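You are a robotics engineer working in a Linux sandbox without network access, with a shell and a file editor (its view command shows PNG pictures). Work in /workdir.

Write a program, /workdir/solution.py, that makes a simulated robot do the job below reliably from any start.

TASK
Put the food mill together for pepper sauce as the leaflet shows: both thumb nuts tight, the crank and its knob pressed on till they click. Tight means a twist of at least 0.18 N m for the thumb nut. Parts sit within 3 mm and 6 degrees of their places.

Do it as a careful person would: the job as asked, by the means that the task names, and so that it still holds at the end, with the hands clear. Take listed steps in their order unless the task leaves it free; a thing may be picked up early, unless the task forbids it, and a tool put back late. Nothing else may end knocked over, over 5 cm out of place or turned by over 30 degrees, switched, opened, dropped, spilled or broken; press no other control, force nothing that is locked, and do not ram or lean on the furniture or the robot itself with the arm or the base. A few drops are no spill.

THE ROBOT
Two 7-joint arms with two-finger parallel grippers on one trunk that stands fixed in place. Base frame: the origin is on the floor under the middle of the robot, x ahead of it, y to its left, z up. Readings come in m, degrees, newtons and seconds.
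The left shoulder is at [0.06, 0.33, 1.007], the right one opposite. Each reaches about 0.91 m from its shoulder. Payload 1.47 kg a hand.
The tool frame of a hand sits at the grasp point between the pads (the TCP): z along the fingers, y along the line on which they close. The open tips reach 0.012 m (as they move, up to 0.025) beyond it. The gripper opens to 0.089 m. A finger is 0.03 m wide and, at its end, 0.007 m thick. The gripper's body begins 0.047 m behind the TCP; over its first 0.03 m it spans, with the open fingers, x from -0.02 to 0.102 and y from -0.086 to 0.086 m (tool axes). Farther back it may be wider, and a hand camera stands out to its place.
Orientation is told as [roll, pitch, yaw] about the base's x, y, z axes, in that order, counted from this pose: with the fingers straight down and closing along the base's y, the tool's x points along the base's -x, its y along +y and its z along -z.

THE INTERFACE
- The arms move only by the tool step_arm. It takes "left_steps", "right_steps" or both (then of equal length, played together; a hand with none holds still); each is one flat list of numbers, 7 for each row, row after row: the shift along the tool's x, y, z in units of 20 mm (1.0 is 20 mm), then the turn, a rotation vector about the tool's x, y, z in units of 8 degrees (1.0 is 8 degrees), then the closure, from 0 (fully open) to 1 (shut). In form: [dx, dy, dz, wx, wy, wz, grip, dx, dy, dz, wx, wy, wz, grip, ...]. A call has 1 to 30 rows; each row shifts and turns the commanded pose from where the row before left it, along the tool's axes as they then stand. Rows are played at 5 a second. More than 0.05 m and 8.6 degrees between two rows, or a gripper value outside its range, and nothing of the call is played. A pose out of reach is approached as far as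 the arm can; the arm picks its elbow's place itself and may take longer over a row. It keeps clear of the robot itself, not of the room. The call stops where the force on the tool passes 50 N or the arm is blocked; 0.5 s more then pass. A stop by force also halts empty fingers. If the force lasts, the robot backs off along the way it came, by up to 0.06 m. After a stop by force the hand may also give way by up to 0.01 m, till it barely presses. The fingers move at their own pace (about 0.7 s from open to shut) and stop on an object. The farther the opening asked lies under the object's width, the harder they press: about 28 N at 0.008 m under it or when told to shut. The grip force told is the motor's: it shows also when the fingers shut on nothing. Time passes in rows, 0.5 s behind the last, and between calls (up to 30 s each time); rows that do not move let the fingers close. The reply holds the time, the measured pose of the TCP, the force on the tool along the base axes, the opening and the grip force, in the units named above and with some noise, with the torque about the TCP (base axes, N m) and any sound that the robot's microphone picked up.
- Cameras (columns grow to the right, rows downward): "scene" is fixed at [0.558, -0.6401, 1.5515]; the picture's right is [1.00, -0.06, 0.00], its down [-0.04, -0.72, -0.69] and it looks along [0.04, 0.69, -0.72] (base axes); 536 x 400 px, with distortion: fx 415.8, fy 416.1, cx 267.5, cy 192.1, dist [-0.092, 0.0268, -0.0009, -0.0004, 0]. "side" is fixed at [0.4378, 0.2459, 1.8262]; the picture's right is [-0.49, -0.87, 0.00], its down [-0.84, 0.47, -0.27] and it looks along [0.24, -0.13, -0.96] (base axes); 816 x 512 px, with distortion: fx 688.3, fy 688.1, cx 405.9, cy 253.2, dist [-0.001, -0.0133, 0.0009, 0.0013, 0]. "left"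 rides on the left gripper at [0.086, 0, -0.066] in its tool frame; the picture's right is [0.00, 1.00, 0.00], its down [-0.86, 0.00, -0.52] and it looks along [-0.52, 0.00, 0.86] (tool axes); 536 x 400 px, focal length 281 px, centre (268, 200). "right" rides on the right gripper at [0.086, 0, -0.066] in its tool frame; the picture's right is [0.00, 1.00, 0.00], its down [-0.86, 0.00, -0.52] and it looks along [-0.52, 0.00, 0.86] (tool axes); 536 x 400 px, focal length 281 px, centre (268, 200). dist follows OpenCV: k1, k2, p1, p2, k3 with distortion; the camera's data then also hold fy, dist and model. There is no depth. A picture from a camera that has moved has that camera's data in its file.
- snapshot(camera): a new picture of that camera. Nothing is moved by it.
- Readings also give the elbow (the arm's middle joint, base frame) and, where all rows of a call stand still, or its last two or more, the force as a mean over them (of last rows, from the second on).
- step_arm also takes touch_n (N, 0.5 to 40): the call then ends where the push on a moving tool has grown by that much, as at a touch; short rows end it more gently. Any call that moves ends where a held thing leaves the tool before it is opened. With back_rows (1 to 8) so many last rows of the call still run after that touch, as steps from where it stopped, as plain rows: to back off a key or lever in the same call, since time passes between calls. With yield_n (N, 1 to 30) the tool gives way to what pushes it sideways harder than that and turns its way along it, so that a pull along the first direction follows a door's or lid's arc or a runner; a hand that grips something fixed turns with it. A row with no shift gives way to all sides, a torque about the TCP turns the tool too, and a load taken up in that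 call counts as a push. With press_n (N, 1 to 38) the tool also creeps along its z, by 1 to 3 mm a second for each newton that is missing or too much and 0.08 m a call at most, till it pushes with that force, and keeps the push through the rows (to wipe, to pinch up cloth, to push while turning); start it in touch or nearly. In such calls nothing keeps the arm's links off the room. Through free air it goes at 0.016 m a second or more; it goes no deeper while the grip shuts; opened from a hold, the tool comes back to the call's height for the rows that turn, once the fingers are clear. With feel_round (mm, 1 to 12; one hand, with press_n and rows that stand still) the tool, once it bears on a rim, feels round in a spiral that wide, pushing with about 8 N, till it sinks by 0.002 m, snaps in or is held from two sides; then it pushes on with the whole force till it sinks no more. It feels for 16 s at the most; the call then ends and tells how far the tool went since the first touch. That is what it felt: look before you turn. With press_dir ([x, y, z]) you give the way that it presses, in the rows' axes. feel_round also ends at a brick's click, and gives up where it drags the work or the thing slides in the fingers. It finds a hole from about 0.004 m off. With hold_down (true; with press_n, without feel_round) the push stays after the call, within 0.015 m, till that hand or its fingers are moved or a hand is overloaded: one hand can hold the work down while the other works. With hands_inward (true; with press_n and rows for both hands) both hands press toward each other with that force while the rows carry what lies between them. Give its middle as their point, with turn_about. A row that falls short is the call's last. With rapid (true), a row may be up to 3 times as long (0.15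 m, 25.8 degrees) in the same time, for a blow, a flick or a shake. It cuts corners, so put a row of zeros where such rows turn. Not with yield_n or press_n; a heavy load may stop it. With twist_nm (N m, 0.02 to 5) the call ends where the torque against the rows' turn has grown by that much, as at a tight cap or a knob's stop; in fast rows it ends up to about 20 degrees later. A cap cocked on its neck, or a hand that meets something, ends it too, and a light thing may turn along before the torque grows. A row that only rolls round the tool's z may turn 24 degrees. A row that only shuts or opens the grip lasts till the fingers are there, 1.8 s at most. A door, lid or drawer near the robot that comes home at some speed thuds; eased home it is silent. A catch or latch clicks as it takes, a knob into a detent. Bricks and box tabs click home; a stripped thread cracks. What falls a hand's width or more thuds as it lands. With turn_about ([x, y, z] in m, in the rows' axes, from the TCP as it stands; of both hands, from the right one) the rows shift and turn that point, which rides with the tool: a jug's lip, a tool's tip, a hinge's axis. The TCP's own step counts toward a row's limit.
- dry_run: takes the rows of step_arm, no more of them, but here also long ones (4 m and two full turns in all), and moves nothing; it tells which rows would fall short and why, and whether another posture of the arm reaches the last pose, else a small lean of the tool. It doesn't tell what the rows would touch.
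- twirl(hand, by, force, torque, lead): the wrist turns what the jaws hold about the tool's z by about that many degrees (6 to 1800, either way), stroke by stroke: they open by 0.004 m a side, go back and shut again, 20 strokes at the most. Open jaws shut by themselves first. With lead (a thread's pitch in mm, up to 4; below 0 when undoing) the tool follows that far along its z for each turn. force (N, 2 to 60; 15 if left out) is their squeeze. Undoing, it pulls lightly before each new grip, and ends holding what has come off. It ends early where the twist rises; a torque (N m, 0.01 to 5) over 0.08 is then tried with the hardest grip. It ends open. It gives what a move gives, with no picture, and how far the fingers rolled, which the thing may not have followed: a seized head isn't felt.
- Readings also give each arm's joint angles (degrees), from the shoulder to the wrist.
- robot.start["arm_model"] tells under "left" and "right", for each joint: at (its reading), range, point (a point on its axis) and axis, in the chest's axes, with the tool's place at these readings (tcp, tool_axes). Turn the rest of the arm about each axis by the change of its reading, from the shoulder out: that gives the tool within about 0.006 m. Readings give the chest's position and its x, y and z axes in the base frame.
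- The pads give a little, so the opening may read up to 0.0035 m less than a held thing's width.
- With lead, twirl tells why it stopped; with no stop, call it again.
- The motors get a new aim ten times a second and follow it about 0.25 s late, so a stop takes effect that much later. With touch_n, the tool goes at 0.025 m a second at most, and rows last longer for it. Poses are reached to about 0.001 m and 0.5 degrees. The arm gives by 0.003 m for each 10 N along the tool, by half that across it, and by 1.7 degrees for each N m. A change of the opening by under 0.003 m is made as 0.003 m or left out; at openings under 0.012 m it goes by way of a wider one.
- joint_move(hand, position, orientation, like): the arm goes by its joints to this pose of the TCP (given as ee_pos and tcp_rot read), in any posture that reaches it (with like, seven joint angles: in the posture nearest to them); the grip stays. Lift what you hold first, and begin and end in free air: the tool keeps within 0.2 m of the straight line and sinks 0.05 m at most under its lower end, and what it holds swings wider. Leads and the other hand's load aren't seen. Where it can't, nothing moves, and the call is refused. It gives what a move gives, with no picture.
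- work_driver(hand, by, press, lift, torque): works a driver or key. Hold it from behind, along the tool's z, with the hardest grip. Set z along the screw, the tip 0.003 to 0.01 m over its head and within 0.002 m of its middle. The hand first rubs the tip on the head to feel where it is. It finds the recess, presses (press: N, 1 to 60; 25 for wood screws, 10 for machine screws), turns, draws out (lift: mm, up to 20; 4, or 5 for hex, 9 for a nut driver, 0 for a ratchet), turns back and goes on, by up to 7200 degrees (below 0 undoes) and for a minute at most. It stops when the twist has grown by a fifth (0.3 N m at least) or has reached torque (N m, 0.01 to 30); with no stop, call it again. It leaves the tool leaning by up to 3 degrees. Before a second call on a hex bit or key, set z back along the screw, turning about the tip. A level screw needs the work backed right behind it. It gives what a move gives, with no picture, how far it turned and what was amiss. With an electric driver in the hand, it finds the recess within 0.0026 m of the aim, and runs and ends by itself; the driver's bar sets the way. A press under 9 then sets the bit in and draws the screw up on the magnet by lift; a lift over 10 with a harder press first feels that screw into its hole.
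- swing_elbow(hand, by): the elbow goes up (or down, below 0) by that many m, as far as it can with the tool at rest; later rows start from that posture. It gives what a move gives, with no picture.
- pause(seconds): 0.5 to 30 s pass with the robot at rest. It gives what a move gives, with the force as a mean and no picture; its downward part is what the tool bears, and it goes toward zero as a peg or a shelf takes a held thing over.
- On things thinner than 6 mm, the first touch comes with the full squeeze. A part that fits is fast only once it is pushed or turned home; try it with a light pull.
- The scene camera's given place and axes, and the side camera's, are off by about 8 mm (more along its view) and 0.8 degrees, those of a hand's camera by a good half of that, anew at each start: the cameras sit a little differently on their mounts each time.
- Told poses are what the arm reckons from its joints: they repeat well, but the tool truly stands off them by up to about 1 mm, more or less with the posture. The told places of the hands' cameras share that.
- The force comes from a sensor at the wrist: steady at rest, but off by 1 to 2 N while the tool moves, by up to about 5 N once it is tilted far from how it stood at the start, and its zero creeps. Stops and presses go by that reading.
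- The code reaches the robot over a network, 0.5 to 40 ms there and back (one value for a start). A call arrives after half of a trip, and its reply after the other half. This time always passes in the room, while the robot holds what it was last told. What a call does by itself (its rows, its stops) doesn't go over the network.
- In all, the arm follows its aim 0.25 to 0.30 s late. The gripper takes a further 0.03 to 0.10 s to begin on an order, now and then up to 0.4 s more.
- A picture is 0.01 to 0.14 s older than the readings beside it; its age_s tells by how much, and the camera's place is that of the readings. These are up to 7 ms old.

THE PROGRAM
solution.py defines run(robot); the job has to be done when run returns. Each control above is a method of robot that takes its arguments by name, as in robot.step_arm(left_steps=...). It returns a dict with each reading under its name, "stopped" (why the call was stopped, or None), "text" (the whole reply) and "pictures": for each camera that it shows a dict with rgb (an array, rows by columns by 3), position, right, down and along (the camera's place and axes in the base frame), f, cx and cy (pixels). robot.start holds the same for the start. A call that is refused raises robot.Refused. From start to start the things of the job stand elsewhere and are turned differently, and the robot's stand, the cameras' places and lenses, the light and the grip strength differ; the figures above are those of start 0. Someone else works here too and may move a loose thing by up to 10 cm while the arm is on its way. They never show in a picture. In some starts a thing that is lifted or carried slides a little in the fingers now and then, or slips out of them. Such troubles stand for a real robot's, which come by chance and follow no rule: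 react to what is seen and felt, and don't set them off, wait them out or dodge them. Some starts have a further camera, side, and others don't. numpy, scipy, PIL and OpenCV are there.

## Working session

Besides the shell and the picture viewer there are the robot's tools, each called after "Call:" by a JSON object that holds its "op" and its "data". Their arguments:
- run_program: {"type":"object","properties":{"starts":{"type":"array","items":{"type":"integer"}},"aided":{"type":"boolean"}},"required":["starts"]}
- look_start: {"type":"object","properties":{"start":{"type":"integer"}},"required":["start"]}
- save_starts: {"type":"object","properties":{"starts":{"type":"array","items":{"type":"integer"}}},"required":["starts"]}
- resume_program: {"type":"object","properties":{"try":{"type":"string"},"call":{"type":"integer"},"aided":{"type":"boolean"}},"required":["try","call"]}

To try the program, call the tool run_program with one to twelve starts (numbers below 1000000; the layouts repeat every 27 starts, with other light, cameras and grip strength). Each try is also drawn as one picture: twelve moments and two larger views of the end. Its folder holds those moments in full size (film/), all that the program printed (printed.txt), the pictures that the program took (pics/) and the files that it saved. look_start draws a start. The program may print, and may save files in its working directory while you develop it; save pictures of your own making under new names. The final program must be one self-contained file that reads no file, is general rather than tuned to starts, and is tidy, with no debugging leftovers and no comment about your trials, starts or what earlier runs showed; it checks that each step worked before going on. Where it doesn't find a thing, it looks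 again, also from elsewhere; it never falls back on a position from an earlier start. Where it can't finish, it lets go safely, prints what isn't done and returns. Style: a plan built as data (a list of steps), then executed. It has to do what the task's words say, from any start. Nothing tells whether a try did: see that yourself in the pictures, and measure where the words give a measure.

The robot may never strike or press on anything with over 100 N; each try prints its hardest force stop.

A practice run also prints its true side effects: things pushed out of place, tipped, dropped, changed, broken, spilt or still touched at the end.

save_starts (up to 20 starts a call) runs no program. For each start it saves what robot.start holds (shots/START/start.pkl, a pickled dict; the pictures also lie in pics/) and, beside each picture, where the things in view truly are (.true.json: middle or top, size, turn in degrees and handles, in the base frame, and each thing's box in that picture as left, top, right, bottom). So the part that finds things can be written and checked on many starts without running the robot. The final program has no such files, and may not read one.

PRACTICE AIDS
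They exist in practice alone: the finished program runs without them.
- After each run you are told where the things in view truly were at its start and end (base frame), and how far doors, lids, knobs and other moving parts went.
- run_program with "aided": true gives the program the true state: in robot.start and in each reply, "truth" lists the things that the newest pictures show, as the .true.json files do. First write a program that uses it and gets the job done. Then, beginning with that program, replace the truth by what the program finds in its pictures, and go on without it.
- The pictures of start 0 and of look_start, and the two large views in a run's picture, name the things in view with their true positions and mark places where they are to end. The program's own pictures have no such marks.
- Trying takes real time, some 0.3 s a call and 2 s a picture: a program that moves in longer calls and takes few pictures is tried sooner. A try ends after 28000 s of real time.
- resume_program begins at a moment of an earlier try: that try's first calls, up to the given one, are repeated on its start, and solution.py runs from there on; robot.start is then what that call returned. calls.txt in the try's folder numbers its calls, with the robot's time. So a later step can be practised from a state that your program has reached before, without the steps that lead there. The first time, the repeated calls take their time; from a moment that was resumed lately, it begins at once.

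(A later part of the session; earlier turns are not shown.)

Call:
{"op": "run_program", "data": {"starts": [17,7,12,4,22,23,24,25,26,40,41,42], "aided": true}}

```text
start 17: the program ran to its end; ended at 1123 s after 586 calls; force stops 0; side effects: none; picture: runs/023_start17/film.png
truly, at the start (base frame, m): food mill bowl middle [0.745, 0.093, 0.815], turned -90.0 degrees; sieve disc middle [0.594, 0.283, 0.751], turned 178.0 degrees; mill paddle middle [0.76, 0.295, 0.799], turned -107.0 degrees; spacer sleeve middle [0.749, 0.405, 0.751], turned 151.0 degrees; cross bar middle [0.7, -0.056, 0.748], turned 0.0 degrees; thumb nut middle [0.543, -0.09, 0.748], turned 171.0 degrees; thumb nut middle [0.551, -0.225, 0.748], turned 167.0 degrees; mill crank middle [0.649, -0.206, 0.751], turned -94.0 degrees; crank knob middle [0.73, -0.143, 0.759], turned 163.0 degrees
truly, at the end (base frame, m): food mill bowl middle [0.743, 0.096, 0.815], turned -89.0 degrees; sieve disc middle [0.695, 0.096, 0.811], turned 164.0 degrees; mill paddle middle [0.695, 0.096, 0.861], turned -89.0 degrees; spacer sleeve middle [0.695, 0.096, 0.858], turned 152.0 degrees; cross bar middle [0.695, 0.095, 0.879], turned -89.0 degrees; thumb nut middle [0.693, 0.192, 0.889], turned -157.0 degrees; thumb nut middle [0.695, 0.0, 0.889], turned -171.0 degrees; mill crank middle [0.695, 0.066, 0.915], turned -90.0 degrees; crank knob middle [0.695, 0.032, 0.929], turned 163.0 degrees; rubber bung middle [0.618, 0.549, 0.753], turned 180.0 degrees; gift box left front ear middle [0.57, -0.551, 0.741], turned to -0.0 degrees (shut 90.0, open 0.0); gift box left inner wall middle [0.649, -0.479, 0.741], turned to -0.0 degrees (shut 90.0, open 0.0); gift box left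 wall top middle [0.649, -0.51, 0.741], turned to -0.0 degrees (shut 90.0, open 0.0); gift box left outer wall middle [0.649, -0.541, 0.741], turned to -0.0 degrees (shut 90.0, open 0.0); jar lid middle [0.598, 0.659, 0.757], turned 180.0 degrees; airlock cap middle [0.713, 0.564, 0.748], turned 180.0 degrees
truly, parts that move: gift box left front ear turns from 90 (shut) to 0 (open) degrees: -0 at the start, -0 to -0 on the way, -0 at the end; gift box left inner wall turns from 90 (shut) to 0 (open) degrees: -0 at the start, -0 to -0 on the way, -0 at the end; gift box left wall top turns from 90 (shut) to 0 (open) degrees: -0 at the start, -0 to -0 on the way, -0 at the end; gift box left outer wall turns from 90 (shut) to 0 (open) degrees: -0 at the start, -0 to -0 on the way, -0 at the end; gift box front wall turns from 90 (shut) to 0 (open) degrees: 0 at the start, 0 to 0 on the way, 0 at the end; gift box left back ear turns from 90 (shut) to 0 (open) degrees: 0 at the start, 0 to 0 on the way, 0 at the end
88 trouble: the bowl isn't where it was
113 trouble: the sieve disc slipped out of the fingers
374 trouble: the right nut needs another grip
653 trouble: the crank slipped out of the fingers
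810 trouble: the crank slipped out of the fingers
876 trouble: the crank slipped out of the fingers
1090 trouble: the right arm doesn't reach its aim
1123 The food mill is put together. cpu 492s

start 7: the program ran to its end; ended at 706 s after 414 calls; force stops 0; side effects: none; picture: runs/023_start7/film.png
truly, at the start (base frame, m): food mill bowl middle [0.766, 0.111, 0.815], turned -88.0 degrees; sieve disc middle [0.572, 0.298, 0.751], turned 172.0 degrees; mill paddle middle [0.753, 0.319, 0.799], turned -117.0 degrees; spacer sleeve middle [0.638, 0.411, 0.751], turned 154.0 degrees; cross bar middle [0.676, -0.077, 0.748], turned 6.0 degrees; thumb nut middle [0.562, -0.007, 0.748], turned 170.0 degrees; thumb nut middle [0.678, -0.242, 0.748], turned -174.0 degrees; mill crank middle [0.641, -0.162, 0.751], turned -112.0 degrees; crank knob middle [0.746, -0.14, 0.759], turned -165.0 degrees
truly, at the end (base frame, m): food mill bowl middle [0.755, 0.101, 0.815], turned -84.0 degrees; sieve disc middle [0.706, 0.095, 0.811], turned 135.0 degrees; mill paddle middle [0.706, 0.096, 0.861], turned -84.0 degrees; spacer sleeve middle [0.706, 0.095, 0.858], turned 142.0 degrees; cross bar middle [0.707, 0.096, 0.879], turned -84.0 degrees; thumb nut middle [0.695, 0.192, 0.889], turned -170.0 degrees; thumb nut middle [0.716, 0.001, 0.889], turned 167.0 degrees; mill crank middle [0.709, 0.065, 0.915], turned -85.0 degrees; crank knob middle [0.712, 0.032, 0.929], turned -152.0 degrees; gift box left front ear middle [0.571, -0.55, 0.741], turned to -0.0 degrees (shut 90.0, open 0.0); rubber bung middle [0.618, 0.549, 0.753], turned -180.0 degrees; gift box left inner wall middle [0.649, -0.479, 0.741], turned to -0.0 degrees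 (shut 90.0, open 0.0); gift box left wall top middle [0.649, -0.51, 0.741], turned to -0.0 degrees (shut 90.0, open 0.0); gift box left outer wall middle [0.649, -0.541, 0.741], turned to -0.0 degrees (shut 90.0, open 0.0); jar lid middle [0.598, 0.659, 0.757], turned -180.0 degrees; airlock cap middle [0.713, 0.564, 0.748], turned 180.0 degrees
truly, parts that move: gift box left front ear turns from 90 (shut) to 0 (open) degrees: -0 at the start, -0 to -0 on the way, -0 at the end; gift box left inner wall turns from 90 (shut) to 0 (open) degrees: -0 at the start, -0 to -0 on the way, -0 at the end; gift box left wall top turns from 90 (shut) to 0 (open) degrees: -0 at the start, -0 to -0 on the way, -0 at the end; gift box left outer wall turns from 90 (shut) to 0 (open) degrees: -0 at the start, -0 to -0 on the way, -0 at the end; gift box front wall turns from 90 (shut) to 0 (open) degrees: 0 at the start, 0 to 0 on the way, 0 at the end; gift box left back ear turns from 90 (shut) to 0 (open) degrees: 0 at the start, 0 to 0 on the way, 0 at the end; gift box left lid wing turns from 90 (shut) to 0 (open) degrees: 0 at the start, 0 to 0 on the way, 0 at the end
76 trouble: the bowl isn't where it was
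561 trouble: the crank isn't where it was
706 The food mill is put together. cpu 88s

start 12: the program ran to its end; ended at 576 s after 351 calls; force stops 0; side effects: none; picture: runs/023_start12/film.png
truly, at the start (base frame, m): food mill bowl middle [0.723, 0.091, 0.815], turned -93.0 degrees; sieve disc middle [0.64, 0.287, 0.751], turned -167.0 degrees; mill paddle middle [0.824, 0.288, 0.799], turned -100.0 degrees; spacer sleeve middle [0.535, 0.363, 0.751], turned 147.0 degrees; cross bar middle [0.698, -0.076, 0.748], turned -7.0 degrees; thumb nut middle [0.683, -0.203, 0.748], turned 152.0 degrees; thumb nut middle [0.576, -0.228, 0.748], turned 163.0 degrees; mill crank middle [0.764, -0.21, 0.751], turned -109.0 degrees; crank knob middle [0.676, -0.143, 0.759], turned -175.0 degrees; gift box left front ear middle [0.57, -0.551, 0.741], turned to -0.0 degrees (shut 90.0, open 0.0); gift box front wall middle [0.569, -0.661, 0.741], turned to 0.0 degrees (shut 90.0, open 0.0); gift box right front ear middle [0.57, -0.772, 0.741], turned to -0.0 degrees (shut 90.0, open 0.0)
truly, at the end (base frame, m): food mill bowl middle [0.724, 0.088, 0.815], turned -94.0 degrees; sieve disc middle [0.676, 0.091, 0.811], turned -168.0 degrees; mill paddle middle [0.676, 0.091, 0.861], turned -93.0 degrees; spacer sleeve middle [0.676, 0.091, 0.858], turned 150.0 degrees; cross bar middle [0.675, 0.091, 0.879], turned 86.0 degrees; thumb nut middle [0.669, -0.005, 0.889], turned 164.0 degrees; thumb nut middle [0.682, 0.187, 0.889], turned -166.0 degrees; mill crank middle [0.674, 0.06, 0.915], turned -95.0 degrees; crank knob middle [0.671, 0.027, 0.929], turned -176.0 degrees; rubber bung middle [0.618, 0.549, 0.753], turned 180.0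 degrees; gift box left front ear middle [0.57, -0.551, 0.741], turned to -0.0 degrees (shut 90.0, open 0.0); gift box left inner wall middle [0.649, -0.479, 0.741], turned to -0.0 degrees (shut 90.0, open 0.0); gift box left wall top middle [0.649, -0.51, 0.741], turned to -0.0 degrees (shut 90.0, open 0.0); gift box left outer wall middle [0.649, -0.541, 0.741], turned to -0.0 degrees (shut 90.0, open 0.0); jar lid middle [0.598, 0.659, 0.757], turned 180.0 degrees; airlock cap middle [0.713, 0.564, 0.748], turned 180.0 degrees
truly, parts that move: gift box left front ear turns from 90 (shut) to 0 (open) degrees: -0 at the start, -0 to -0 on the way, -0 at the end; gift box front wall turns from 90 (shut) to 0 (open) degrees: 0 at the start, 0 to 0 on the way, 0 at the end; gift box right front ear turns from 90 (shut) to 0 (open) degrees: -0 at the start, -0 to -0 on the way, -0 at the end; gift box left inner wall turns from 90 (shut) to 0 (open) degrees: -0 at the start, -0 to -0 on the way, -0 at the end; gift box left wall top turns from 90 (shut) to 0 (open) degrees: -0 at the start, -0 to -0 on the way, -0 at the end; gift box left outer wall turns from 90 (shut) to 0 (open) degrees: -0 at the start, -0 to -0 on the way, -0 at the end; gift box left back ear turns from 90 (shut) to 0 (open) degrees: 0 at the start, 0 to 0 on the way, 0 at the end; gift box left lid wing turns from 90 (shut) to 0 (open) degrees: 0 at the start, 0 to 0 on the way, 0 at the end
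576 The food mill is put together. cpu 58s

start 4: the program ran to its end; ended at 1074 s after 649 calls; force stops 0; side effects: none; picture: runs/023_start4/film.png
truly, at the start (base frame, m): food mill bowl middle [0.705, 0.099, 0.815], turned -95.0 degrees; sieve disc middle [0.575, 0.291, 0.751], turned -178.0 degrees; mill paddle middle [0.812, 0.302, 0.799], turned -99.0 degrees; spacer sleeve middle [0.66, 0.332, 0.751], turned -163.0 degrees; cross bar middle [0.688, -0.076, 0.748], turned 7.0 degrees; thumb nut middle [0.54, -0.079, 0.748], turned -157.0 degrees; thumb nut middle [0.586, -0.151, 0.748], turned 147.0 degrees; mill crank middle [0.767, -0.21, 0.751], turned -88.0 degrees; crank knob middle [0.665, -0.15, 0.759], turned -160.0 degrees
truly, at the end (base frame, m): food mill bowl middle [0.705, 0.094, 0.815], turned -98.0 degrees; sieve disc middle [0.657, 0.101, 0.811], turned -179.0 degrees; mill paddle middle [0.658, 0.101, 0.861], turned -97.0 degrees; spacer sleeve middle [0.658, 0.1, 0.858], turned -162.0 degrees; cross bar middle [0.657, 0.101, 0.879], turned 82.0 degrees; thumb nut middle [0.67, 0.196, 0.889], turned -125.0 degrees; thumb nut middle [0.643, 0.006, 0.889], turned 163.0 degrees; mill crank middle [0.654, 0.07, 0.915], turned -98.0 degrees; crank knob middle [0.701, -0.093, 0.76], turned -139.0 degrees; rubber bung middle [0.618, 0.549, 0.753], turned 180.0 degrees; gift box left front ear middle [0.57, -0.551, 0.741], turned to -0.0 degrees (shut 90.0, open 0.0); gift box left inner wall middle [0.649, -0.479, 0.741], turned to -0.0 degrees (shut 90.0, open 0.0); gift box left wall top middle [0.649, -0.51, 0.741], turned to -0.0 degrees (shut 90.0, open 0.0); gift box left outer wall middle [0.649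, -0.541, 0.741], turned to -0.0 degrees (shut 90.0, open 0.0); jar lid middle [0.598, 0.659, 0.757], turned 180.0 degrees; airlock cap middle [0.713, 0.564, 0.748], turned 180.0 degrees
truly, parts that move: gift box left front ear turns from 90 (shut) to 0 (open) degrees: -0 at the start, -0 to -0 on the way, -0 at the end; gift box left inner wall turns from 90 (shut) to 0 (open) degrees: -0 at the start, -0 to -0 on the way, -0 at the end; gift box left wall top turns from 90 (shut) to 0 (open) degrees: -0 at the start, -0 to -0 on the way, -0 at the end; gift box left outer wall turns from 90 (shut) to 0 (open) degrees: -0 at the start, -0 to -0 on the way, -0 at the end; gift box front wall turns from 90 (shut) to 0 (open) degrees: 0 at the start, 0 to 0 on the way, 0 at the end; gift box left back ear turns from 90 (shut) to 0 (open) degrees: 0 at the start, 0 to 0 on the way, 0 at the end; gift box left lid wing turns from 90 (shut) to 0 (open) degrees: 0 at the start, 0 to 0 on the way, 0 at the end
612 trouble: the knob isn't where it was
746 trouble: the knob isn't where it was
781 trouble: the knob isn't where it was
816 trouble: the knob isn't where it was
852 trouble: the knob needs another grip
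879 trouble: the knob isn't where it was
926 trouble: the knob isn't where it was
960 trouble: the knob isn't where it was
997 trouble: the knob isn't where it was
1032 trouble: the knob isn't where it was
1066 trouble: the knob isn't where it was
1074 not done: put the knob on the crank; press the knob till it clicks; see that the crank lies along the bar cpu 179s

start 22: the program ran to its end; ended at 618 s after 380 calls; force stops 0; side effects: none; picture: runs/023_start22/film.png
truly, at the start (base frame, m): food mill bowl middle [0.779, 0.081, 0.815], turned -90.0 degrees; sieve disc middle [0.571, 0.308, 0.751], turned 174.0 degrees; mill paddle middle [0.752, 0.323, 0.799], turned -104.0 degrees; spacer sleeve middle [0.625, 0.412, 0.751], turned -161.0 degrees; cross bar middle [0.628, -0.079, 0.748], turned -1.0 degrees; thumb nut middle [0.553, -0.127, 0.748], turned -172.0 degrees; thumb nut middle [0.637, -0.273, 0.748], turned -155.0 degrees; mill crank middle [0.617, -0.188, 0.751], turned -96.0 degrees; crank knob middle [0.751, -0.143, 0.759], turned 180.0 degrees
truly, at the end (base frame, m): food mill bowl middle [0.776, 0.074, 0.815], turned -90.0 degrees; sieve disc middle [0.728, 0.073, 0.811], turned 175.0 degrees; mill paddle middle [0.728, 0.073, 0.861], turned -88.0 degrees; spacer sleeve middle [0.728, 0.073, 0.858], turned 179.0 degrees; cross bar middle [0.728, 0.073, 0.879], turned -90.0 degrees; thumb nut middle [0.727, 0.17, 0.889], turned -140.0 degrees; thumb nut middle [0.727, -0.022, 0.889], turned -168.0 degrees; mill crank middle [0.728, 0.042, 0.915], turned -89.0 degrees; crank knob middle [0.729, 0.009, 0.929], turned -165.0 degrees; gift box left front ear middle [0.571, -0.55, 0.741], turned to -0.0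 degrees (shut 90.0, open 0.0); rubber bung middle [0.618, 0.549, 0.753], turned -180.0 degrees; gift box left inner wall middle [0.649, -0.479, 0.741], turned to -0.0 degrees (shut 90.0, open 0.0); gift box left wall top middle [0.649, -0.51, 0.741], turned to -0.0 degrees (shut 90.0, open 0.0); gift box left outer wall middle [0.649, -0.541, 0.741], turned to -0.0 degrees (shut 90.0, open 0.0); jar lid middle [0.598, 0.659, 0.757], turned -180.0 degrees; airlock cap middle [0.713, 0.564, 0.748], turned 180.0 degrees
truly, parts that move: gift box left front ear turns from 90 (shut) to 0 (open) degrees: -0 at the start, -0 to -0 on the way, -0 at the end; gift box left inner wall turns from 90 (shut) to 0 (open) degrees: -0 at the start, -0 to -0 on the way, -0 at the end; gift box left wall top turns from 90 (shut) to 0 (open) degrees: -0 at the start, -0 to -0 on the way, -0 at the end; gift box left outer wall turns from 90 (shut) to 0 (open) degrees: -0 at the start, -0 to -0 on the way, -0 at the end; gift box front wall turns from 90 (shut) to 0 (open) degrees: 0 at the start, 0 to 0 on the way, 0 at the end; gift box left back ear turns from 90 (shut) to 0 (open) degrees: 0 at the start, 0 to 0 on the way, 0 at the end; gift box back wall turns from 90 (shut) to 0 (open) degrees: -0 at the start, -0 to -0 on the way, -0 at the end; gift box left lid wing turns from 90 (shut) to 0 (open) degrees: 0 at the start, 0 to 0 on the way, 0 at the end
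54 trouble: the sieve disc needs another grip
618 The food mill is put together. cpu 59s

start 23: the program ran to its end; ended at 653 s after 390 calls; force stops 0; side effects: none; picture: runs/023_start23/film.png
truly, at the start (base frame, m): food mill bowl middle [0.71, 0.1, 0.815], turned -83.0 degrees; sieve disc middle [0.573, 0.305, 0.751], turned 175.0 degrees; mill paddle middle [0.775, 0.32, 0.799], turned -113.0 degrees; spacer sleeve middle [0.587, 0.399, 0.751], turned -156.0 degrees; cross bar middle [0.649, -0.079, 0.748], turned 2.0 degrees; thumb nut middle [0.56, -0.128, 0.748], turned -164.0 degrees; thumb nut middle [0.672, -0.221, 0.748], turned 160.0 degrees; mill crank middle [0.612, -0.186, 0.751], turned -93.0 degrees; crank knob middle [0.77, -0.131, 0.759], turned -159.0 degrees
truly, at the end (base frame, m): food mill bowl middle [0.708, 0.098, 0.815], turned -84.0 degrees; sieve disc middle [0.66, 0.093, 0.811], turned 168.0 degrees; mill paddle middle [0.659, 0.094, 0.861], turned -84.0 degrees; spacer sleeve middle [0.66, 0.094, 0.858], turned -158.0 degrees; cross bar middle [0.659, 0.093, 0.879], turned -84.0 degrees; thumb nut middle [0.649, 0.189, 0.889], turned -134.0 degrees; thumb nut middle [0.669, -0.002, 0.889], turned 174.0 degrees; mill crank middle [0.663, 0.063, 0.915], turned -84.0 degrees; crank knob middle [0.666, 0.03, 0.929], turned -160.0 degrees; gift box left front ear middle [0.57, -0.551, 0.741], turned to -0.0 degrees (shut 90.0, open 0.0); rubber bung middle [0.618, 0.549, 0.753], turned 180.0 degrees; gift box left inner wall middle [0.649, -0.479, 0.741], turned to -0.0 degrees (shut 90.0, open 0.0); gift box left wall top middle [0.649, -0.51, 0.741], turned to -0.0 degrees (shut 90.0,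 open 0.0); gift box left outer wall middle [0.649, -0.541, 0.741], turned to -0.0 degrees (shut 90.0, open 0.0); jar lid middle [0.598, 0.659, 0.757], turned 180.0 degrees; airlock cap middle [0.713, 0.564, 0.748], turned 180.0 degrees
truly, parts that move: gift box left front ear turns from 90 (shut) to 0 (open) degrees: -0 at the start, -0 to -0 on the way, -0 at the end; gift box left inner wall turns from 90 (shut) to 0 (open) degrees: -0 at the start, -0 to -0 on the way, -0 at the end; gift box left wall top turns from 90 (shut) to 0 (open) degrees: -0 at the start, -0 to -0 on the way, -0 at the end; gift box left outer wall turns from 90 (shut) to 0 (open) degrees: -0 at the start, -0 to -0 on the way, -0 at the end; gift box front wall turns from 90 (shut) to 0 (open) degrees: 0 at the start, 0 to 0 on the way, 0 at the end; gift box left back ear turns from 90 (shut) to 0 (open) degrees: 0 at the start, 0 to 0 on the way, 0 at the end; gift box left lid wing turns from 90 (shut) to 0 (open) degrees: 0 at the start, 0 to 0 on the way, 0 at the end
56 trouble: the sieve disc needs another grip
90 trouble: the bowl isn't where it was
653 The food mill is put together. cpu 68s

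start 24: the program ran to its end; ended at 780 s after 441 calls; force stops 0; side effects: none; picture: runs/023_start24/film.png
truly, at the start (base frame, m): food mill bowl middle [0.788, 0.101, 0.815], turned -91.0 degrees; sieve disc middle [0.578, 0.311, 0.751], turned -176.0 degrees; mill paddle middle [0.755, 0.302, 0.799], turned -111.0 degrees; spacer sleeve middle [0.656, 0.409, 0.751], turned 175.0 degrees; cross bar middle [0.645, -0.068, 0.748], turned -2.0 degrees; thumb nut middle [0.536, -0.144, 0.748], turned -162.0 degrees; thumb nut middle [0.566, -0.216, 0.748], turned 167.0 degrees; mill crank middle [0.626, -0.196, 0.751], turned -68.0 degrees; crank knob middle [0.729, -0.185, 0.759], turned -179.0 degrees
truly, at the end (base frame, m): food mill bowl middle [0.778, 0.103, 0.815], turned -92.0 degrees; sieve disc middle [0.729, 0.105, 0.811], turned -177.0 degrees; mill paddle middle [0.729, 0.105, 0.861], turned -92.0 degrees; spacer sleeve middle [0.729, 0.106, 0.858], turned 159.0 degrees; cross bar middle [0.729, 0.105, 0.879], turned -92.0 degrees; thumb nut middle [0.732, 0.201, 0.889], turned -134.0 degrees; thumb nut middle [0.725, 0.01, 0.889], turned -164.0 degrees; mill crank middle [0.728, 0.075, 0.915], turned -92.0 degrees; crank knob middle [0.726, 0.042, 0.929], turned 180.0 degrees; rubber bung middle [0.618, 0.549, 0.753], turned 180.0 degrees; gift box left front ear middle [0.57, -0.551, 0.741], turned to -0.0 degrees (shut 90.0, open 0.0); gift box left inner wall middle [0.649, -0.479, 0.741], turned to -0.0 degrees (shut 90.0, open 0.0); gift box left wall top middle [0.649, -0.51, 0.741], turned to -0.0 degrees (shut 90.0, open 0.0); gift box left outer wall middle [0.649, -0.541, 0.741], turned to -0.0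 degrees (shut 90.0, open 0.0); jar lid middle [0.598, 0.659, 0.757], turned 180.0 degrees; airlock cap middle [0.713, 0.564, 0.748], turned 180.0 degrees
truly, parts that move: gift box left front ear turns from 90 (shut) to 0 (open) degrees: -0 at the start, -0 to -0 on the way, -0 at the end; gift box left inner wall turns from 90 (shut) to 0 (open) degrees: -0 at the start, -0 to -0 on the way, -0 at the end; gift box left wall top turns from 90 (shut) to 0 (open) degrees: -0 at the start, -0 to -0 on the way, -0 at the end; gift box left outer wall turns from 90 (shut) to 0 (open) degrees: -0 at the start, -0 to -0 on the way, -0 at the end; gift box front wall turns from 90 (shut) to 0 (open) degrees: 0 at the start, 0 to 0 on the way, 0 at the end; gift box left back ear turns from 90 (shut) to 0 (open) degrees: 0 at the start, 0 to 0 on the way, 0 at the end; gift box left lid wing turns from 90 (shut) to 0 (open) degrees: 0 at the start, 0 to 0 on the way, 0 at the end
614 trouble: the crank slipped out of the fingers
665 trouble: the crank needs another grip
678 trouble: the crank needs another grip
780 The food mill is put together. cpu 97s

start 25: the program ran to its end; ended at 563 s after 353 calls; force stops 0; side effects: none; picture: runs/023_start25/film.png
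truly, at the start (base frame, m): food mill bowl middle [0.726, 0.094, 0.815], turned -85.0 degrees; sieve disc middle [0.57, 0.287, 0.751], turned -179.0 degrees; mill paddle middle [0.757, 0.314, 0.799], turned -86.0 degrees; spacer sleeve middle [0.65, 0.31, 0.751], turned -165.0 degrees; cross bar middle [0.702, -0.059, 0.748], turned 0.0 degrees; thumb nut middle [0.614, -0.182, 0.748], turned 177.0 degrees; thumb nut middle [0.561, -0.16, 0.748], turned -167.0 degrees; mill crank middle [0.766, -0.195, 0.751], turned -68.0 degrees; crank knob middle [0.704, -0.127, 0.759], turned -178.0 degrees; gift box front wall middle [0.569, -0.661, 0.741], turned to 0.0 degrees (shut 90.0, open 0.0); gift box right front ear middle [0.57, -0.772, 0.741], turned to -0.0 degrees (shut 90.0, open 0.0); gift box left front ear middle [0.57, -0.551, 0.741], turned to -0.0 degrees (shut 90.0, open 0.0); gift box middle [0.649, -0.661, 0.741], turned -90.0 degrees; gift box right outer wall middle [0.649, -0.781, 0.741], turned to -0.0 degrees (shut 90.0, open 0.0); gift box left outer wall middle [0.649, -0.541, 0.741], turned to -0.0 degrees (shut 90.0, open 0.0); gift box right wall top middle [0.649, -0.813, 0.741], turned to -0.0 degrees (shut 90.0, open 0.0)
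truly, at the end (base frame, m): food mill bowl middle [0.724, 0.093, 0.815], turned -85.0 degrees; sieve disc middle [0.676, 0.089, 0.811], turned -179.0 degrees; mill paddle middle [0.676, 0.089, 0.861], turned -84.0 degrees; spacer sleeve middle [0.676, 0.089, 0.858], turned -164.0 degrees; cross bar middle [0.675, 0.088, 0.879], turned -84.0 degrees; thumb nut middle [0.683, -0.007, 0.889], turned -168.0 degrees; thumb nut middle [0.666, 0.185, 0.889], turned -135.0 degrees; mill crank middle [0.679, 0.059, 0.915], turned -84.0 degrees; crank knob middle [0.682, 0.026, 0.929], turned -179.0 degrees; rubber bung middle [0.618, 0.549, 0.753], turned 180.0 degrees; gift box left front ear middle [0.57, -0.551, 0.741], turned to -0.0 degrees (shut 90.0, open 0.0); gift box left inner wall middle [0.649, -0.479, 0.741], turned to -0.0 degrees (shut 90.0, open 0.0); gift box left wall top middle [0.649, -0.51, 0.741], turned to -0.0 degrees (shut 90.0, open 0.0); gift box left outer wall middle [0.649, -0.541, 0.741], turned to -0.0 degrees (shut 90.0, open 0.0); jar lid middle [0.598, 0.659, 0.757], turned 180.0 degrees; airlock cap middle [0.713, 0.564, 0.748], turned 180.0 degrees
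truly, parts that move: gift box front wall turns from 90 (shut) to 0 (open) degrees: 0 at the start, 0 to 0 on the way, 0 at the end; gift box right front ear turns from 90 (shut) to 0 (open) degrees: -0 at the start, -0 to -0 on the way, -0 at the end; gift box left front ear turns from 90 (shut) to 0 (open) degrees: -0 at the start, -0 to -0 on the way, -0 at the end; gift box right outer wall turns from 90 (shut) to 0 (open) degrees: -0 at the start, -0 to -0 on the way, -0 at the end; gift box left outer wall turns from 90 (shut) to 0 (open) degrees: -0 at the start, -0 to -0 on the way, -0 at the end; gift box right wall top turns from 90 (shut) to 0 (open) degrees: -0 at the start, -0 to -0 on the way, -0 at the end; gift box left inner wall turns from 90 (shut) to 0 (open) degrees: -0 at the start, -0 to -0 on the way, -0 at the end; gift box left wall top turns from 90 (shut) to 0 (open) degrees: -0 at the start, -0 to -0 on the way, -0 at the end
563 The food mill is put together. cpu 58s

start 26: the program ran to its end; ended at 485 s after 323 calls; force stops 0; side effects: none; picture: runs/023_start26/film.png
truly, at the start (base frame, m): food mill bowl middle [0.719, 0.098, 0.815], turned -96.0 degrees; sieve disc middle [0.595, 0.294, 0.751], turned 180.0 degrees; mill paddle middle [0.79, 0.335, 0.799], turned -97.0 degrees; spacer sleeve middle [0.6, 0.401, 0.751], turned -149.0 degrees; cross bar middle [0.629, -0.067, 0.748], turned -1.0 degrees; thumb nut middle [0.697, -0.218, 0.748], turned 152.0 degrees; thumb nut middle [0.546, -0.125, 0.748], turned -170.0 degrees; mill crank middle [0.636, -0.146, 0.751], turned -81.0 degrees; crank knob middle [0.754, -0.173, 0.759], turned 174.0 degrees
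truly, at the end (base frame, m): food mill bowl middle [0.715, 0.1, 0.815], turned -98.0 degrees; sieve disc middle [0.667, 0.106, 0.811], turned 178.0 degrees; mill paddle middle [0.667, 0.106, 0.861], turned -98.0 degrees; spacer sleeve middle [0.668, 0.106, 0.858], turned -165.0 degrees; cross bar middle [0.667, 0.107, 0.879], turned -98.0 degrees; thumb nut middle [0.653, 0.011, 0.889], turned 164.0 degrees; thumb nut middle [0.679, 0.202, 0.889], turned -141.0 degrees; mill crank middle [0.663, 0.076, 0.915], turned -97.0 degrees; crank knob middle [0.659, 0.043, 0.929], turned 173.0 degrees; gift box left front ear middle [0.57, -0.551, 0.741], turned to -0.0 degrees (shut 90.0, open 0.0); rubber bung middle [0.618, 0.549, 0.753], turned 180.0 degrees; gift box left inner wall middle [0.649, -0.479, 0.741], turned to -0.0 degrees (shut 90.0, open 0.0); gift box left wall top middle [0.649, -0.51, 0.741], turned to -0.0 degrees (shut 90.0, open 0.0); gift box left outer wall middle [0.649, -0.541, 0.741], turned to -0.0 degrees (shut 90.0, open 0.0); jar lid middle [0.598, 0.659, 0.757], turned 180.0 degrees; airlock cap middle [0.713, 0.564, 0.748], turned 180.0 degrees
truly, parts that move: gift box left front ear turns from 90 (shut) to 0 (open) degrees: -0 at the start, -0 to -0 on the way, -0 at the end; gift box left inner wall turns from 90 (shut) to 0 (open) degrees: -0 at the start, -0 to -0 on the way, -0 at the end; gift box left wall top turns from 90 (shut) to 0 (open) degrees: -0 at the start, -0 to -0 on the way, -0 at the end; gift box left outer wall turns from 90 (shut) to 0 (open) degrees: -0 at the start, -0 to -0 on the way, -0 at the end; gift box front wall turns from 90 (shut) to 0 (open) degrees: 0 at the start, 0 to 0 on the way, 0 at the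 end; gift box left back ear turns from 90 (shut) to 0 (open) degrees: 0 at the start, 0 to 0 on the way, 0 at the end; gift box left lid wing turns from 90 (shut) to 0 (open) degrees: 0 at the start, 0 to 0 on the way, 0 at the end
485 The food mill is put together. cpu 55s

start 40: the program ran to its end; ended at 515 s after 336 calls; force stops 0; side effects: none; picture: runs/023_start40/film.png
truly, at the start (base frame, m): food mill bowl middle [0.694, 0.102, 0.815], turned -92.0 degrees; sieve disc middle [0.572, 0.309, 0.751], turned -178.0 degrees; mill paddle middle [0.771, 0.324, 0.799], turned -112.0 degrees; spacer sleeve middle [0.665, 0.349, 0.751], turned -171.0 degrees; cross bar middle [0.655, -0.068, 0.748], turned 6.0 degrees; thumb nut middle [0.538, -0.127, 0.748], turned 155.0 degrees; thumb nut middle [0.556, -0.225, 0.748], turned -163.0 degrees; mill crank middle [0.632, -0.209, 0.751], turned -107.0 degrees; crank knob middle [0.824, -0.065, 0.759], turned 169.0 degrees
truly, at the end (base frame, m): food mill bowl middle [0.695, 0.102, 0.815], turned -93.0 degrees; sieve disc middle [0.646, 0.105, 0.811], turned -178.0 degrees; mill paddle middle [0.646, 0.106, 0.861], turned -92.0 degrees; spacer sleeve middle [0.646, 0.106, 0.858], turned -167.0 degrees; cross bar middle [0.646, 0.106, 0.879], turned 88.0 degrees; thumb nut middle [0.65, 0.201, 0.889], turned 169.0 degrees; thumb nut middle [0.641, 0.009, 0.889], turned -163.0 degrees; mill crank middle [0.645, 0.075, 0.915], turned -92.0 degrees; crank knob middle [0.643, 0.042, 0.929], turned 168.0 degrees; gift box left front ear middle [0.57, -0.551, 0.741], turned to -0.0 degrees (shut 90.0, open 0.0); rubber bung middle [0.618, 0.549, 0.753], turned 180.0 degrees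; gift box left inner wall middle [0.649, -0.479, 0.741], turned to -0.0 degrees (shut 90.0, open 0.0); gift box left wall top middle [0.649, -0.51, 0.741], turned to -0.0 degrees (shut 90.0, open 0.0); gift box left outer wall middle [0.649, -0.541, 0.741], turned to -0.0 degrees (shut 90.0, open 0.0); jar lid middle [0.598, 0.659, 0.757], turned 180.0 degrees; airlock cap middle [0.713, 0.564, 0.748], turned 180.0 degrees
truly, parts that move: gift box left front ear turns from 90 (shut) to 0 (open) degrees: -0 at the start, -0 to -0 on the way, -0 at the end; gift box left inner wall turns from 90 (shut) to 0 (open) degrees: -0 at the start, -0 to -0 on the way, -0 at the end; gift box left wall top turns from 90 (shut) to 0 (open) degrees: -0 at the start, -0 to -0 on the way, -0 at the end; gift box left outer wall turns from 90 (shut) to 0 (open) degrees: -0 at the start, -0 to -0 on the way, -0 at the end; gift box front wall turns from 90 (shut) to 0 (open) degrees: 0 at the start, 0 to 0 on the way, 0 at the end; gift box left back ear turns from 90 (shut) to 0 (open) degrees: 0 at the start, 0 to 0 on the way, 0 at the end
54 trouble: the sieve disc needs another grip
177 trouble: the fingers didn't get hold of the left nut
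184 trouble: the left nut needs another grip
515 The food mill is put together. cpu 61s

start 41: the program ran to its end; ended at 621 s after 376 calls; force stops 0; side effects: none; picture: runs/023_start41/film.png
truly, at the start (base frame, m): food mill bowl middle [0.751, 0.101, 0.815], turned -96.0 degrees; sieve disc middle [0.576, 0.319, 0.751], turned -174.0 degrees; mill paddle middle [0.748, 0.309, 0.799], turned -75.0 degrees; spacer sleeve middle [0.742, 0.431, 0.751], turned -155.0 degrees; cross bar middle [0.711, -0.074, 0.748], turned -8.0 degrees; thumb nut middle [0.548, -0.102, 0.748], turned -180.0 degrees; thumb nut middle [0.603, -0.206, 0.748], turned -143.0 degrees; mill crank middle [0.741, -0.224, 0.751], turned -87.0 degrees; crank knob middle [0.686, -0.172, 0.759], turned -152.0 degrees
truly, at the end (base frame, m): food mill bowl middle [0.745, 0.094, 0.815], turned -94.0 degrees; sieve disc middle [0.696, 0.098, 0.811], turned -170.0 degrees; mill paddle middle [0.696, 0.098, 0.861], turned -93.0 degrees; spacer sleeve middle [0.697, 0.098, 0.858], turned -166.0 degrees; cross bar middle [0.697, 0.097, 0.879], turned -93.0 degrees; thumb nut middle [0.702, 0.193, 0.889], turned -147.0 degrees; thumb nut middle [0.69, 0.002, 0.889], turned -177.0 degrees; mill crank middle [0.696, 0.068, 0.915], turned -91.0 degrees; crank knob middle [0.695, 0.034, 0.929], turned -153.0 degrees; gift box left front ear middle [0.57, -0.551, 0.741], turned to -0.0 degrees (shut 90.0, open 0.0); rubber bung middle [0.618, 0.549, 0.753], turned 180.0 degrees; gift box left inner wall middle [0.649, -0.479, 0.741], turned to -0.0 degrees (shut 90.0, open 0.0); gift box left wall top middle [0.649, -0.51, 0.741], turned to -0.0 degrees (shut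 90.0, open 0.0); gift box left outer wall middle [0.649, -0.541, 0.741], turned to -0.0 degrees (shut 90.0, open 0.0); jar lid middle [0.598, 0.659, 0.757], turned 180.0 degrees; airlock cap middle [0.713, 0.564, 0.748], turned 180.0 degrees
truly, parts that move: gift box left front ear turns from 90 (shut) to 0 (open) degrees: -0 at the start, -0 to -0 on the way, -0 at the end; gift box left inner wall turns from 90 (shut) to 0 (open) degrees: -0 at the start, -0 to -0 on the way, -0 at the end; gift box left wall top turns from 90 (shut) to 0 (open) degrees: -0 at the start, -0 to -0 on the way, -0 at the end; gift box left outer wall turns from 90 (shut) to 0 (open) degrees: -0 at the start, -0 to -0 on the way, -0 at the end; gift box front wall turns from 90 (shut) to 0 (open) degrees: 0 at the start, 0 to 0 on the way, 0 at the end; gift box left back ear turns from 90 (shut) to 0 (open) degrees: 0 at the start, 0 to 0 on the way, 0 at the end; gift box left lid wing turns from 90 (shut) to 0 (open) degrees: 0 at the start, 0 to 0 on the way, 0 at the end
58 trouble: the fingers didn't get hold of the sieve disc
65 trouble: the sieve disc needs another grip
621 The food mill is put together. cpu 57s

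start 42: the program ran to its end; ended at 552 s after 345 calls; force stops 0; side effects: none; picture: runs/023_start42/film.png
truly, at the start (base frame, m): food mill bowl middle [0.694, 0.097, 0.815], turned -89.0 degrees; sieve disc middle [0.579, 0.336, 0.751], turned -179.0 degrees; mill paddle middle [0.732, 0.29, 0.799], turned -89.0 degrees; spacer sleeve middle [0.694, 0.371, 0.751], turned 171.0 degrees; cross bar middle [0.719, -0.055, 0.748], turned -2.0 degrees; thumb nut middle [0.56, -0.127, 0.748], turned -166.0 degrees; thumb nut middle [0.537, -0.214, 0.748], turned -162.0 degrees; mill crank middle [0.66, -0.141, 0.751], turned -92.0 degrees; crank knob middle [0.825, -0.153, 0.759], turned -170.0 degrees
truly, at the end (base frame, m): food mill bowl middle [0.693, 0.097, 0.815], turned -90.0 degrees; sieve disc middle [0.644, 0.097, 0.811], turned 180.0 degrees; mill paddle middle [0.645, 0.097, 0.861], turned -91.0 degrees; spacer sleeve middle [0.645, 0.097, 0.858], turned 170.0 degrees; cross bar middle [0.645, 0.097, 0.879], turned 90.0 degrees; thumb nut middle [0.644, 0.193, 0.889], turned -136.0 degrees; thumb nut middle [0.644, 0.001, 0.889], turned -148.0 degrees; mill crank middle [0.645, 0.067, 0.915], turned -90.0 degrees; crank knob middle [0.644, 0.033, 0.929], turned -170.0 degrees; rubber bung middle [0.618, 0.549, 0.753], turned 180.0 degrees; gift box left front ear middle [0.57, -0.551, 0.741], turned to -0.0 degrees (shut 90.0, open 0.0); gift box left inner wall middle [0.649, -0.479, 0.741], turned to -0.0 degrees (shut 90.0, open 0.0); gift box left wall top middle [0.649, -0.51, 0.741], turned to -0.0 degrees (shut 90.0, open 0.0); gift box left outer wall middle [0.649, -0.541, 0.741], turned to -0.0 degrees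 (shut 90.0, open 0.0); jar lid middle [0.598, 0.659, 0.757], turned 180.0 degrees; airlock cap middle [0.713, 0.564, 0.748], turned 180.0 degrees
truly, parts that move: gift box left front ear turns from 90 (shut) to 0 (open) degrees: -0 at the start, -0 to -0 on the way, -0 at the end; gift box left inner wall turns from 90 (shut) to 0 (open) degrees: -0 at the start, -0 to -0 on the way, -0 at the end; gift box left wall top turns from 90 (shut) to 0 (open) degrees: -0 at the start, -0 to -0 on the way, -0 at the end; gift box left outer wall turns from 90 (shut) to 0 (open) degrees: -0 at the start, -0 to -0 on the way, -0 at the end; gift box front wall turns from 90 (shut) to 0 (open) degrees: 0 at the start, 0 to 0 on the way, 0 at the end; gift box left back ear turns from 90 (shut) to 0 (open) degrees: 0 at the start, 0 to 0 on the way, 0 at the end; gift box left lid wing turns from 90 (shut) to 0 (open) degrees: 0 at the start, 0 to 0 on the way, 0 at the end
143 trouble: the cross bar slipped out of the fingers
552 The food mill is put together. cpu 63s
```

```bash
cd /workdir; python3 dev/ev.py 023 | cut -c1-220; grep -v "track_mill\|track_fitted" runs/023_start4/dbg.txt | awk '/press the crank/{f=1} f' | cut -c1-170 | head -50
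```

```text
023_start12 576 c350 The food mill is put together. | spot:0.71(addle) oose:0.77(crank) held:0.67(t nut) mill:0.67(bowl) tted:0.72(addle)
    past seat l:-33 r:-30
023_start17 1123 c585 The food mill is put together. | spot:0.46(bowl) oose:0.43(crank) held:0.47( disc) mill:0.53(bowl) tted:0.61(crank)
    past seat l:-31 r:-32
023_start22 618 c379 The food mill is put together. | spot:0.83( disc) oose:0.73(crank) held:0.74(crank) mill:0.66(bowl) tted:0.72(crank)
    past seat l:-33 r:-31
023_start23 653 c389 The food mill is put together. | spot:0.5(bowl) oose:0.76(knob) held:0.68(t nut) mill:0.74(bowl) tted:0.71(t nut)
    past seat l:-31 r:-30
023_start24 780 c440 The food mill is put together. | spot:0.72(crank) oose:0.68(knob) held:0.69( disc) mill:0.54(bowl) tted:0.64(crank)
    past seat l:-30 r:-30
023_start25 563 c352 The food mill is put together. | spot:0.78(addle) oose:0.68(addle) held:0.73(t nut) mill:0.68(bowl) tted:0.71(t nut)
    past seat l:-33 r:-31
023_start26 485 c322 The food mill is put together. | spot:0.75(crank) oose:0.77(addle) held:0.72(crank) mill:0.71(bowl) tted:0.72(crank)
    past seat l:-33 r:-30
023_start4 1074 c648 not done: put the knob on the  | spot:0.49(knob) oose:0.4(knob) held:0.73( disc) mill:0.55(bowl) tted:0.76(crank)
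    past seat l:-31 r:-29
023_start40 515 c335 The food mill is put together. | spot:0.74(addle) oose:0.62(addle) held:0.67(t nut) mill:0.58(bowl) tted:0.77(crank)
    past seat l:-31 r:-31
023_start41 621 c375 The food mill is put together. | spot:0.79(crank) oose:0.65(knob) held:0.62(crank) mill:0.61(bowl) tted:0.61(crank)
    past seat l:-31 r:11
023_start42 552 c344 The food mill is put together. | spot:0.82(crank) oose:0.79(knob) held:0.68( disc) mill:0.52(bowl) tted:0.71(crank)
    past seat l:-31 r:-30
023_start7 706 c413 The food mill is put together. | spot:0.62(bowl) oose:0.78( disc) held:0.64( disc) mill:0.62(bowl) tted:0.75(t nut)
    past seat l:-32 r:-28
526 c335 done: press the crank till it clicks
526 take knob right tilt15>15 az15>15 from[665 -151 740] to[649 37 909] lean0>0 cost0.1
532   v81 track_loose knob q0.85/1.00 e[-0.1 -1.7 0.3] 0.1s
535   c341 r {'touch_n': 6} [662.3 -152.6 777.5] F [-0.4 0.1 -0.3] Mz -0.01 w 0.0424 0.0
539   c343 r {} [652.4 -36.0 952.5] F [-0.4 0.0 -0.3] Mz -0.01 w 0.0 19.8 heard: thud stopped in row 15 (right hand): the held thing left the tool
539 c343   trouble: the knob slipped out of the fingers
566   v86 spot knob q0.49/1.00 e[-2.9 -7.0 -0.6] lean0.0/157 4.4s
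574   v87 spot_fitted knob q0.22/1.00 e[-91.9 93.9 168.6] lean0.0/157 0.1s
595   v92 spot knob q0.62/1.00 e[1.6 -4.7 -6.2] lean86.0/157 4.2s
595 take knob right tilt20>20 az47>-58 from[728 -73 752] to[690 -75 752] lean86>86 cost3.8
612   v93 track_loose knob q0.40/1.00 e[-2.2 -3.0 -6.2] lean86.0/157 1.4s
612 c385   trouble: the knob isn't where it was
633   v98 spot knob q0.52/1.00 e[-26.5 614.0 -6.2] lean86.0/157 4.7s
641   v99 spot_fitted knob q0.28/1.00 e[-93.3 96.0 169.1] lean0.0/157 0.0s
664   v104 spot knob q0.59/1.00 e[1.1 -3.7 -6.2] lean86.0/157 4.5s
664 take knob right tilt20>20 az47>-58 from[728 -72 752] to[690 -75 752] lean86>86 cost3.9
679   v105 track_loose knob q0.46/1.00 e[-2.0 -3.0 -6.2] lean86.0/157 1.6s
685   c424 r {'touch_n': 6} [743.0 -54.0 770.2] F [-0.2 0.3 -0.5] Mz -0.01 w 0.0428 0.1
692   c428 r {'touch_n': 4} [703.2 -95.9 769.9] F [-0.6 0.1 1.2] Mz 0.02 w 0.0283 28.1 stopped in row 6 (right hand): touch
694   v106 track_loose knob q0.41/1.00 e[-2.2 1.9 -6.2] lean86.0/157 1.5s
694 take knob right tilt15>15 az-56>-71 from[689 -74 752] to[694 -73 752] lean86>86 cost3.4
700   v107 track_loose knob q0.42/1.00 e[-2.2 2.0 -6.1] lean86.0/157 1.6s
705   c436 r {'touch_n': 6} [702.7 -94.8 770.0] F [0.2 0.5 1.2] Mz -0.01 w 0.0428 0.0
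711   c440 r {'touch_n': 4} [701.4 -96.7 770.0] F [0.0 0.2 1.4] Mz 0.0 w 0.0288 27.7 stopped in row 6 (right hand): touch
713   v108 track_loose knob q0.40/1.00 e[-2.0 2.2 -6.2] lean86.0/156 1.8s
732   v113 spot knob q0.59/1.00 e[0.3 2.8 -6.2] lean86.0/156 4.5s
732 take knob right tilt15>15 az82>-68 from[699 -109 752] to[693 -73 752] lean86>86 cost3.1
746   v114 track_loose knob q0.27/1.00 e[-3.7 -11.0 -6.2] lean86.0/156 1.5s
746 c462   trouble: the knob isn't where it was
768   v119 spot knob q0.56/1.00 e[0.6 2.6 -6.2] lean86.0/156 4.5s
768 take knob right tilt15>15 az82>-68 from[699 -110 752] to[693 -73 752] lean86>86 cost3.1
781   v120 track_loose knob q0.31/1.00 e[-2.4 -10.7 -6.2] lean86.0/156 1.5s
781 c482   trouble: the knob isn't where it was
802   v125 spot knob q0.60/1.00 e[0.7 2.3 -6.2] lean86.0/156 4.5s
802 take knob right tilt15>15 az80>-70 from[698 -110 752] to[693 -73 752] lean86>86 cost3.3
816   v126 track_loose knob q0.27/1.00 e[-3.2 -10.7 -6.2] lean86.0/156 1.6s
816 c502   trouble: the knob isn't where it was
837   v131 spot knob q0.57/1.00 e[-1.4 -0.8 -6.2] lean86.0/156 4.3s
837 take knob right tilt-20>60 az-67>-67 from[692 -76 752] to[579 -268 741] lean86>6 cost2.3
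848   c520 r {} [702.5 -105.6 966.5] F [-0.6 -0.6 0.8] Mz -0.04 w 0.0884 0.0 right hand out of reach, approached as far as the arm can: row 1 (row 1: joint 1 at its end (
852   v132 track_loose knob q0.64/0.55 e[-194.3 132.7 -6.2] lean86.0/156 9.6s
852 c524   trouble: the knob needs another grip
865   c526 r {} [703.2 -105.9 967.9] F [-0.1 -1.1 0.3] Mz -0.02 w 0.0428 0.1 right hand out of reach, approached as far as the arm can: row 1 (row 1: joint 1 at its end (
868 take knob left tilt55>-31 az46>46 from[520 54 752] to[580 240 740] lean86>0 cost2.7
869   c530 r {} [703.7 -105.4 970.3] F [-0.1 -1.0 0.0] Mz -0.02 w 0.0428 0.1 right hand out of reach, approached as far as the arm can: row 1 (row 1: joint 1 at its end (
879   v133 track_loose knob q0.06/1.00 e[-195.3 131.1 -6.2] lean86.0/156 1.4s
879 c535   trouble: the knob isn't where it was
912   v138 spot knob q0.59/1.00 e[-0.2 -0.3 -6.2] lean86.0/156 4.1s
912 take knob right tilt50>-35 az83>83 from[703 -74 752] to[670 -210 740] lean86>1 cost2.8
926   v139 track_loose knob q0.23/1.00 e[-0.7 -1.0 -6.2] lean86.0/156 1.3s
```

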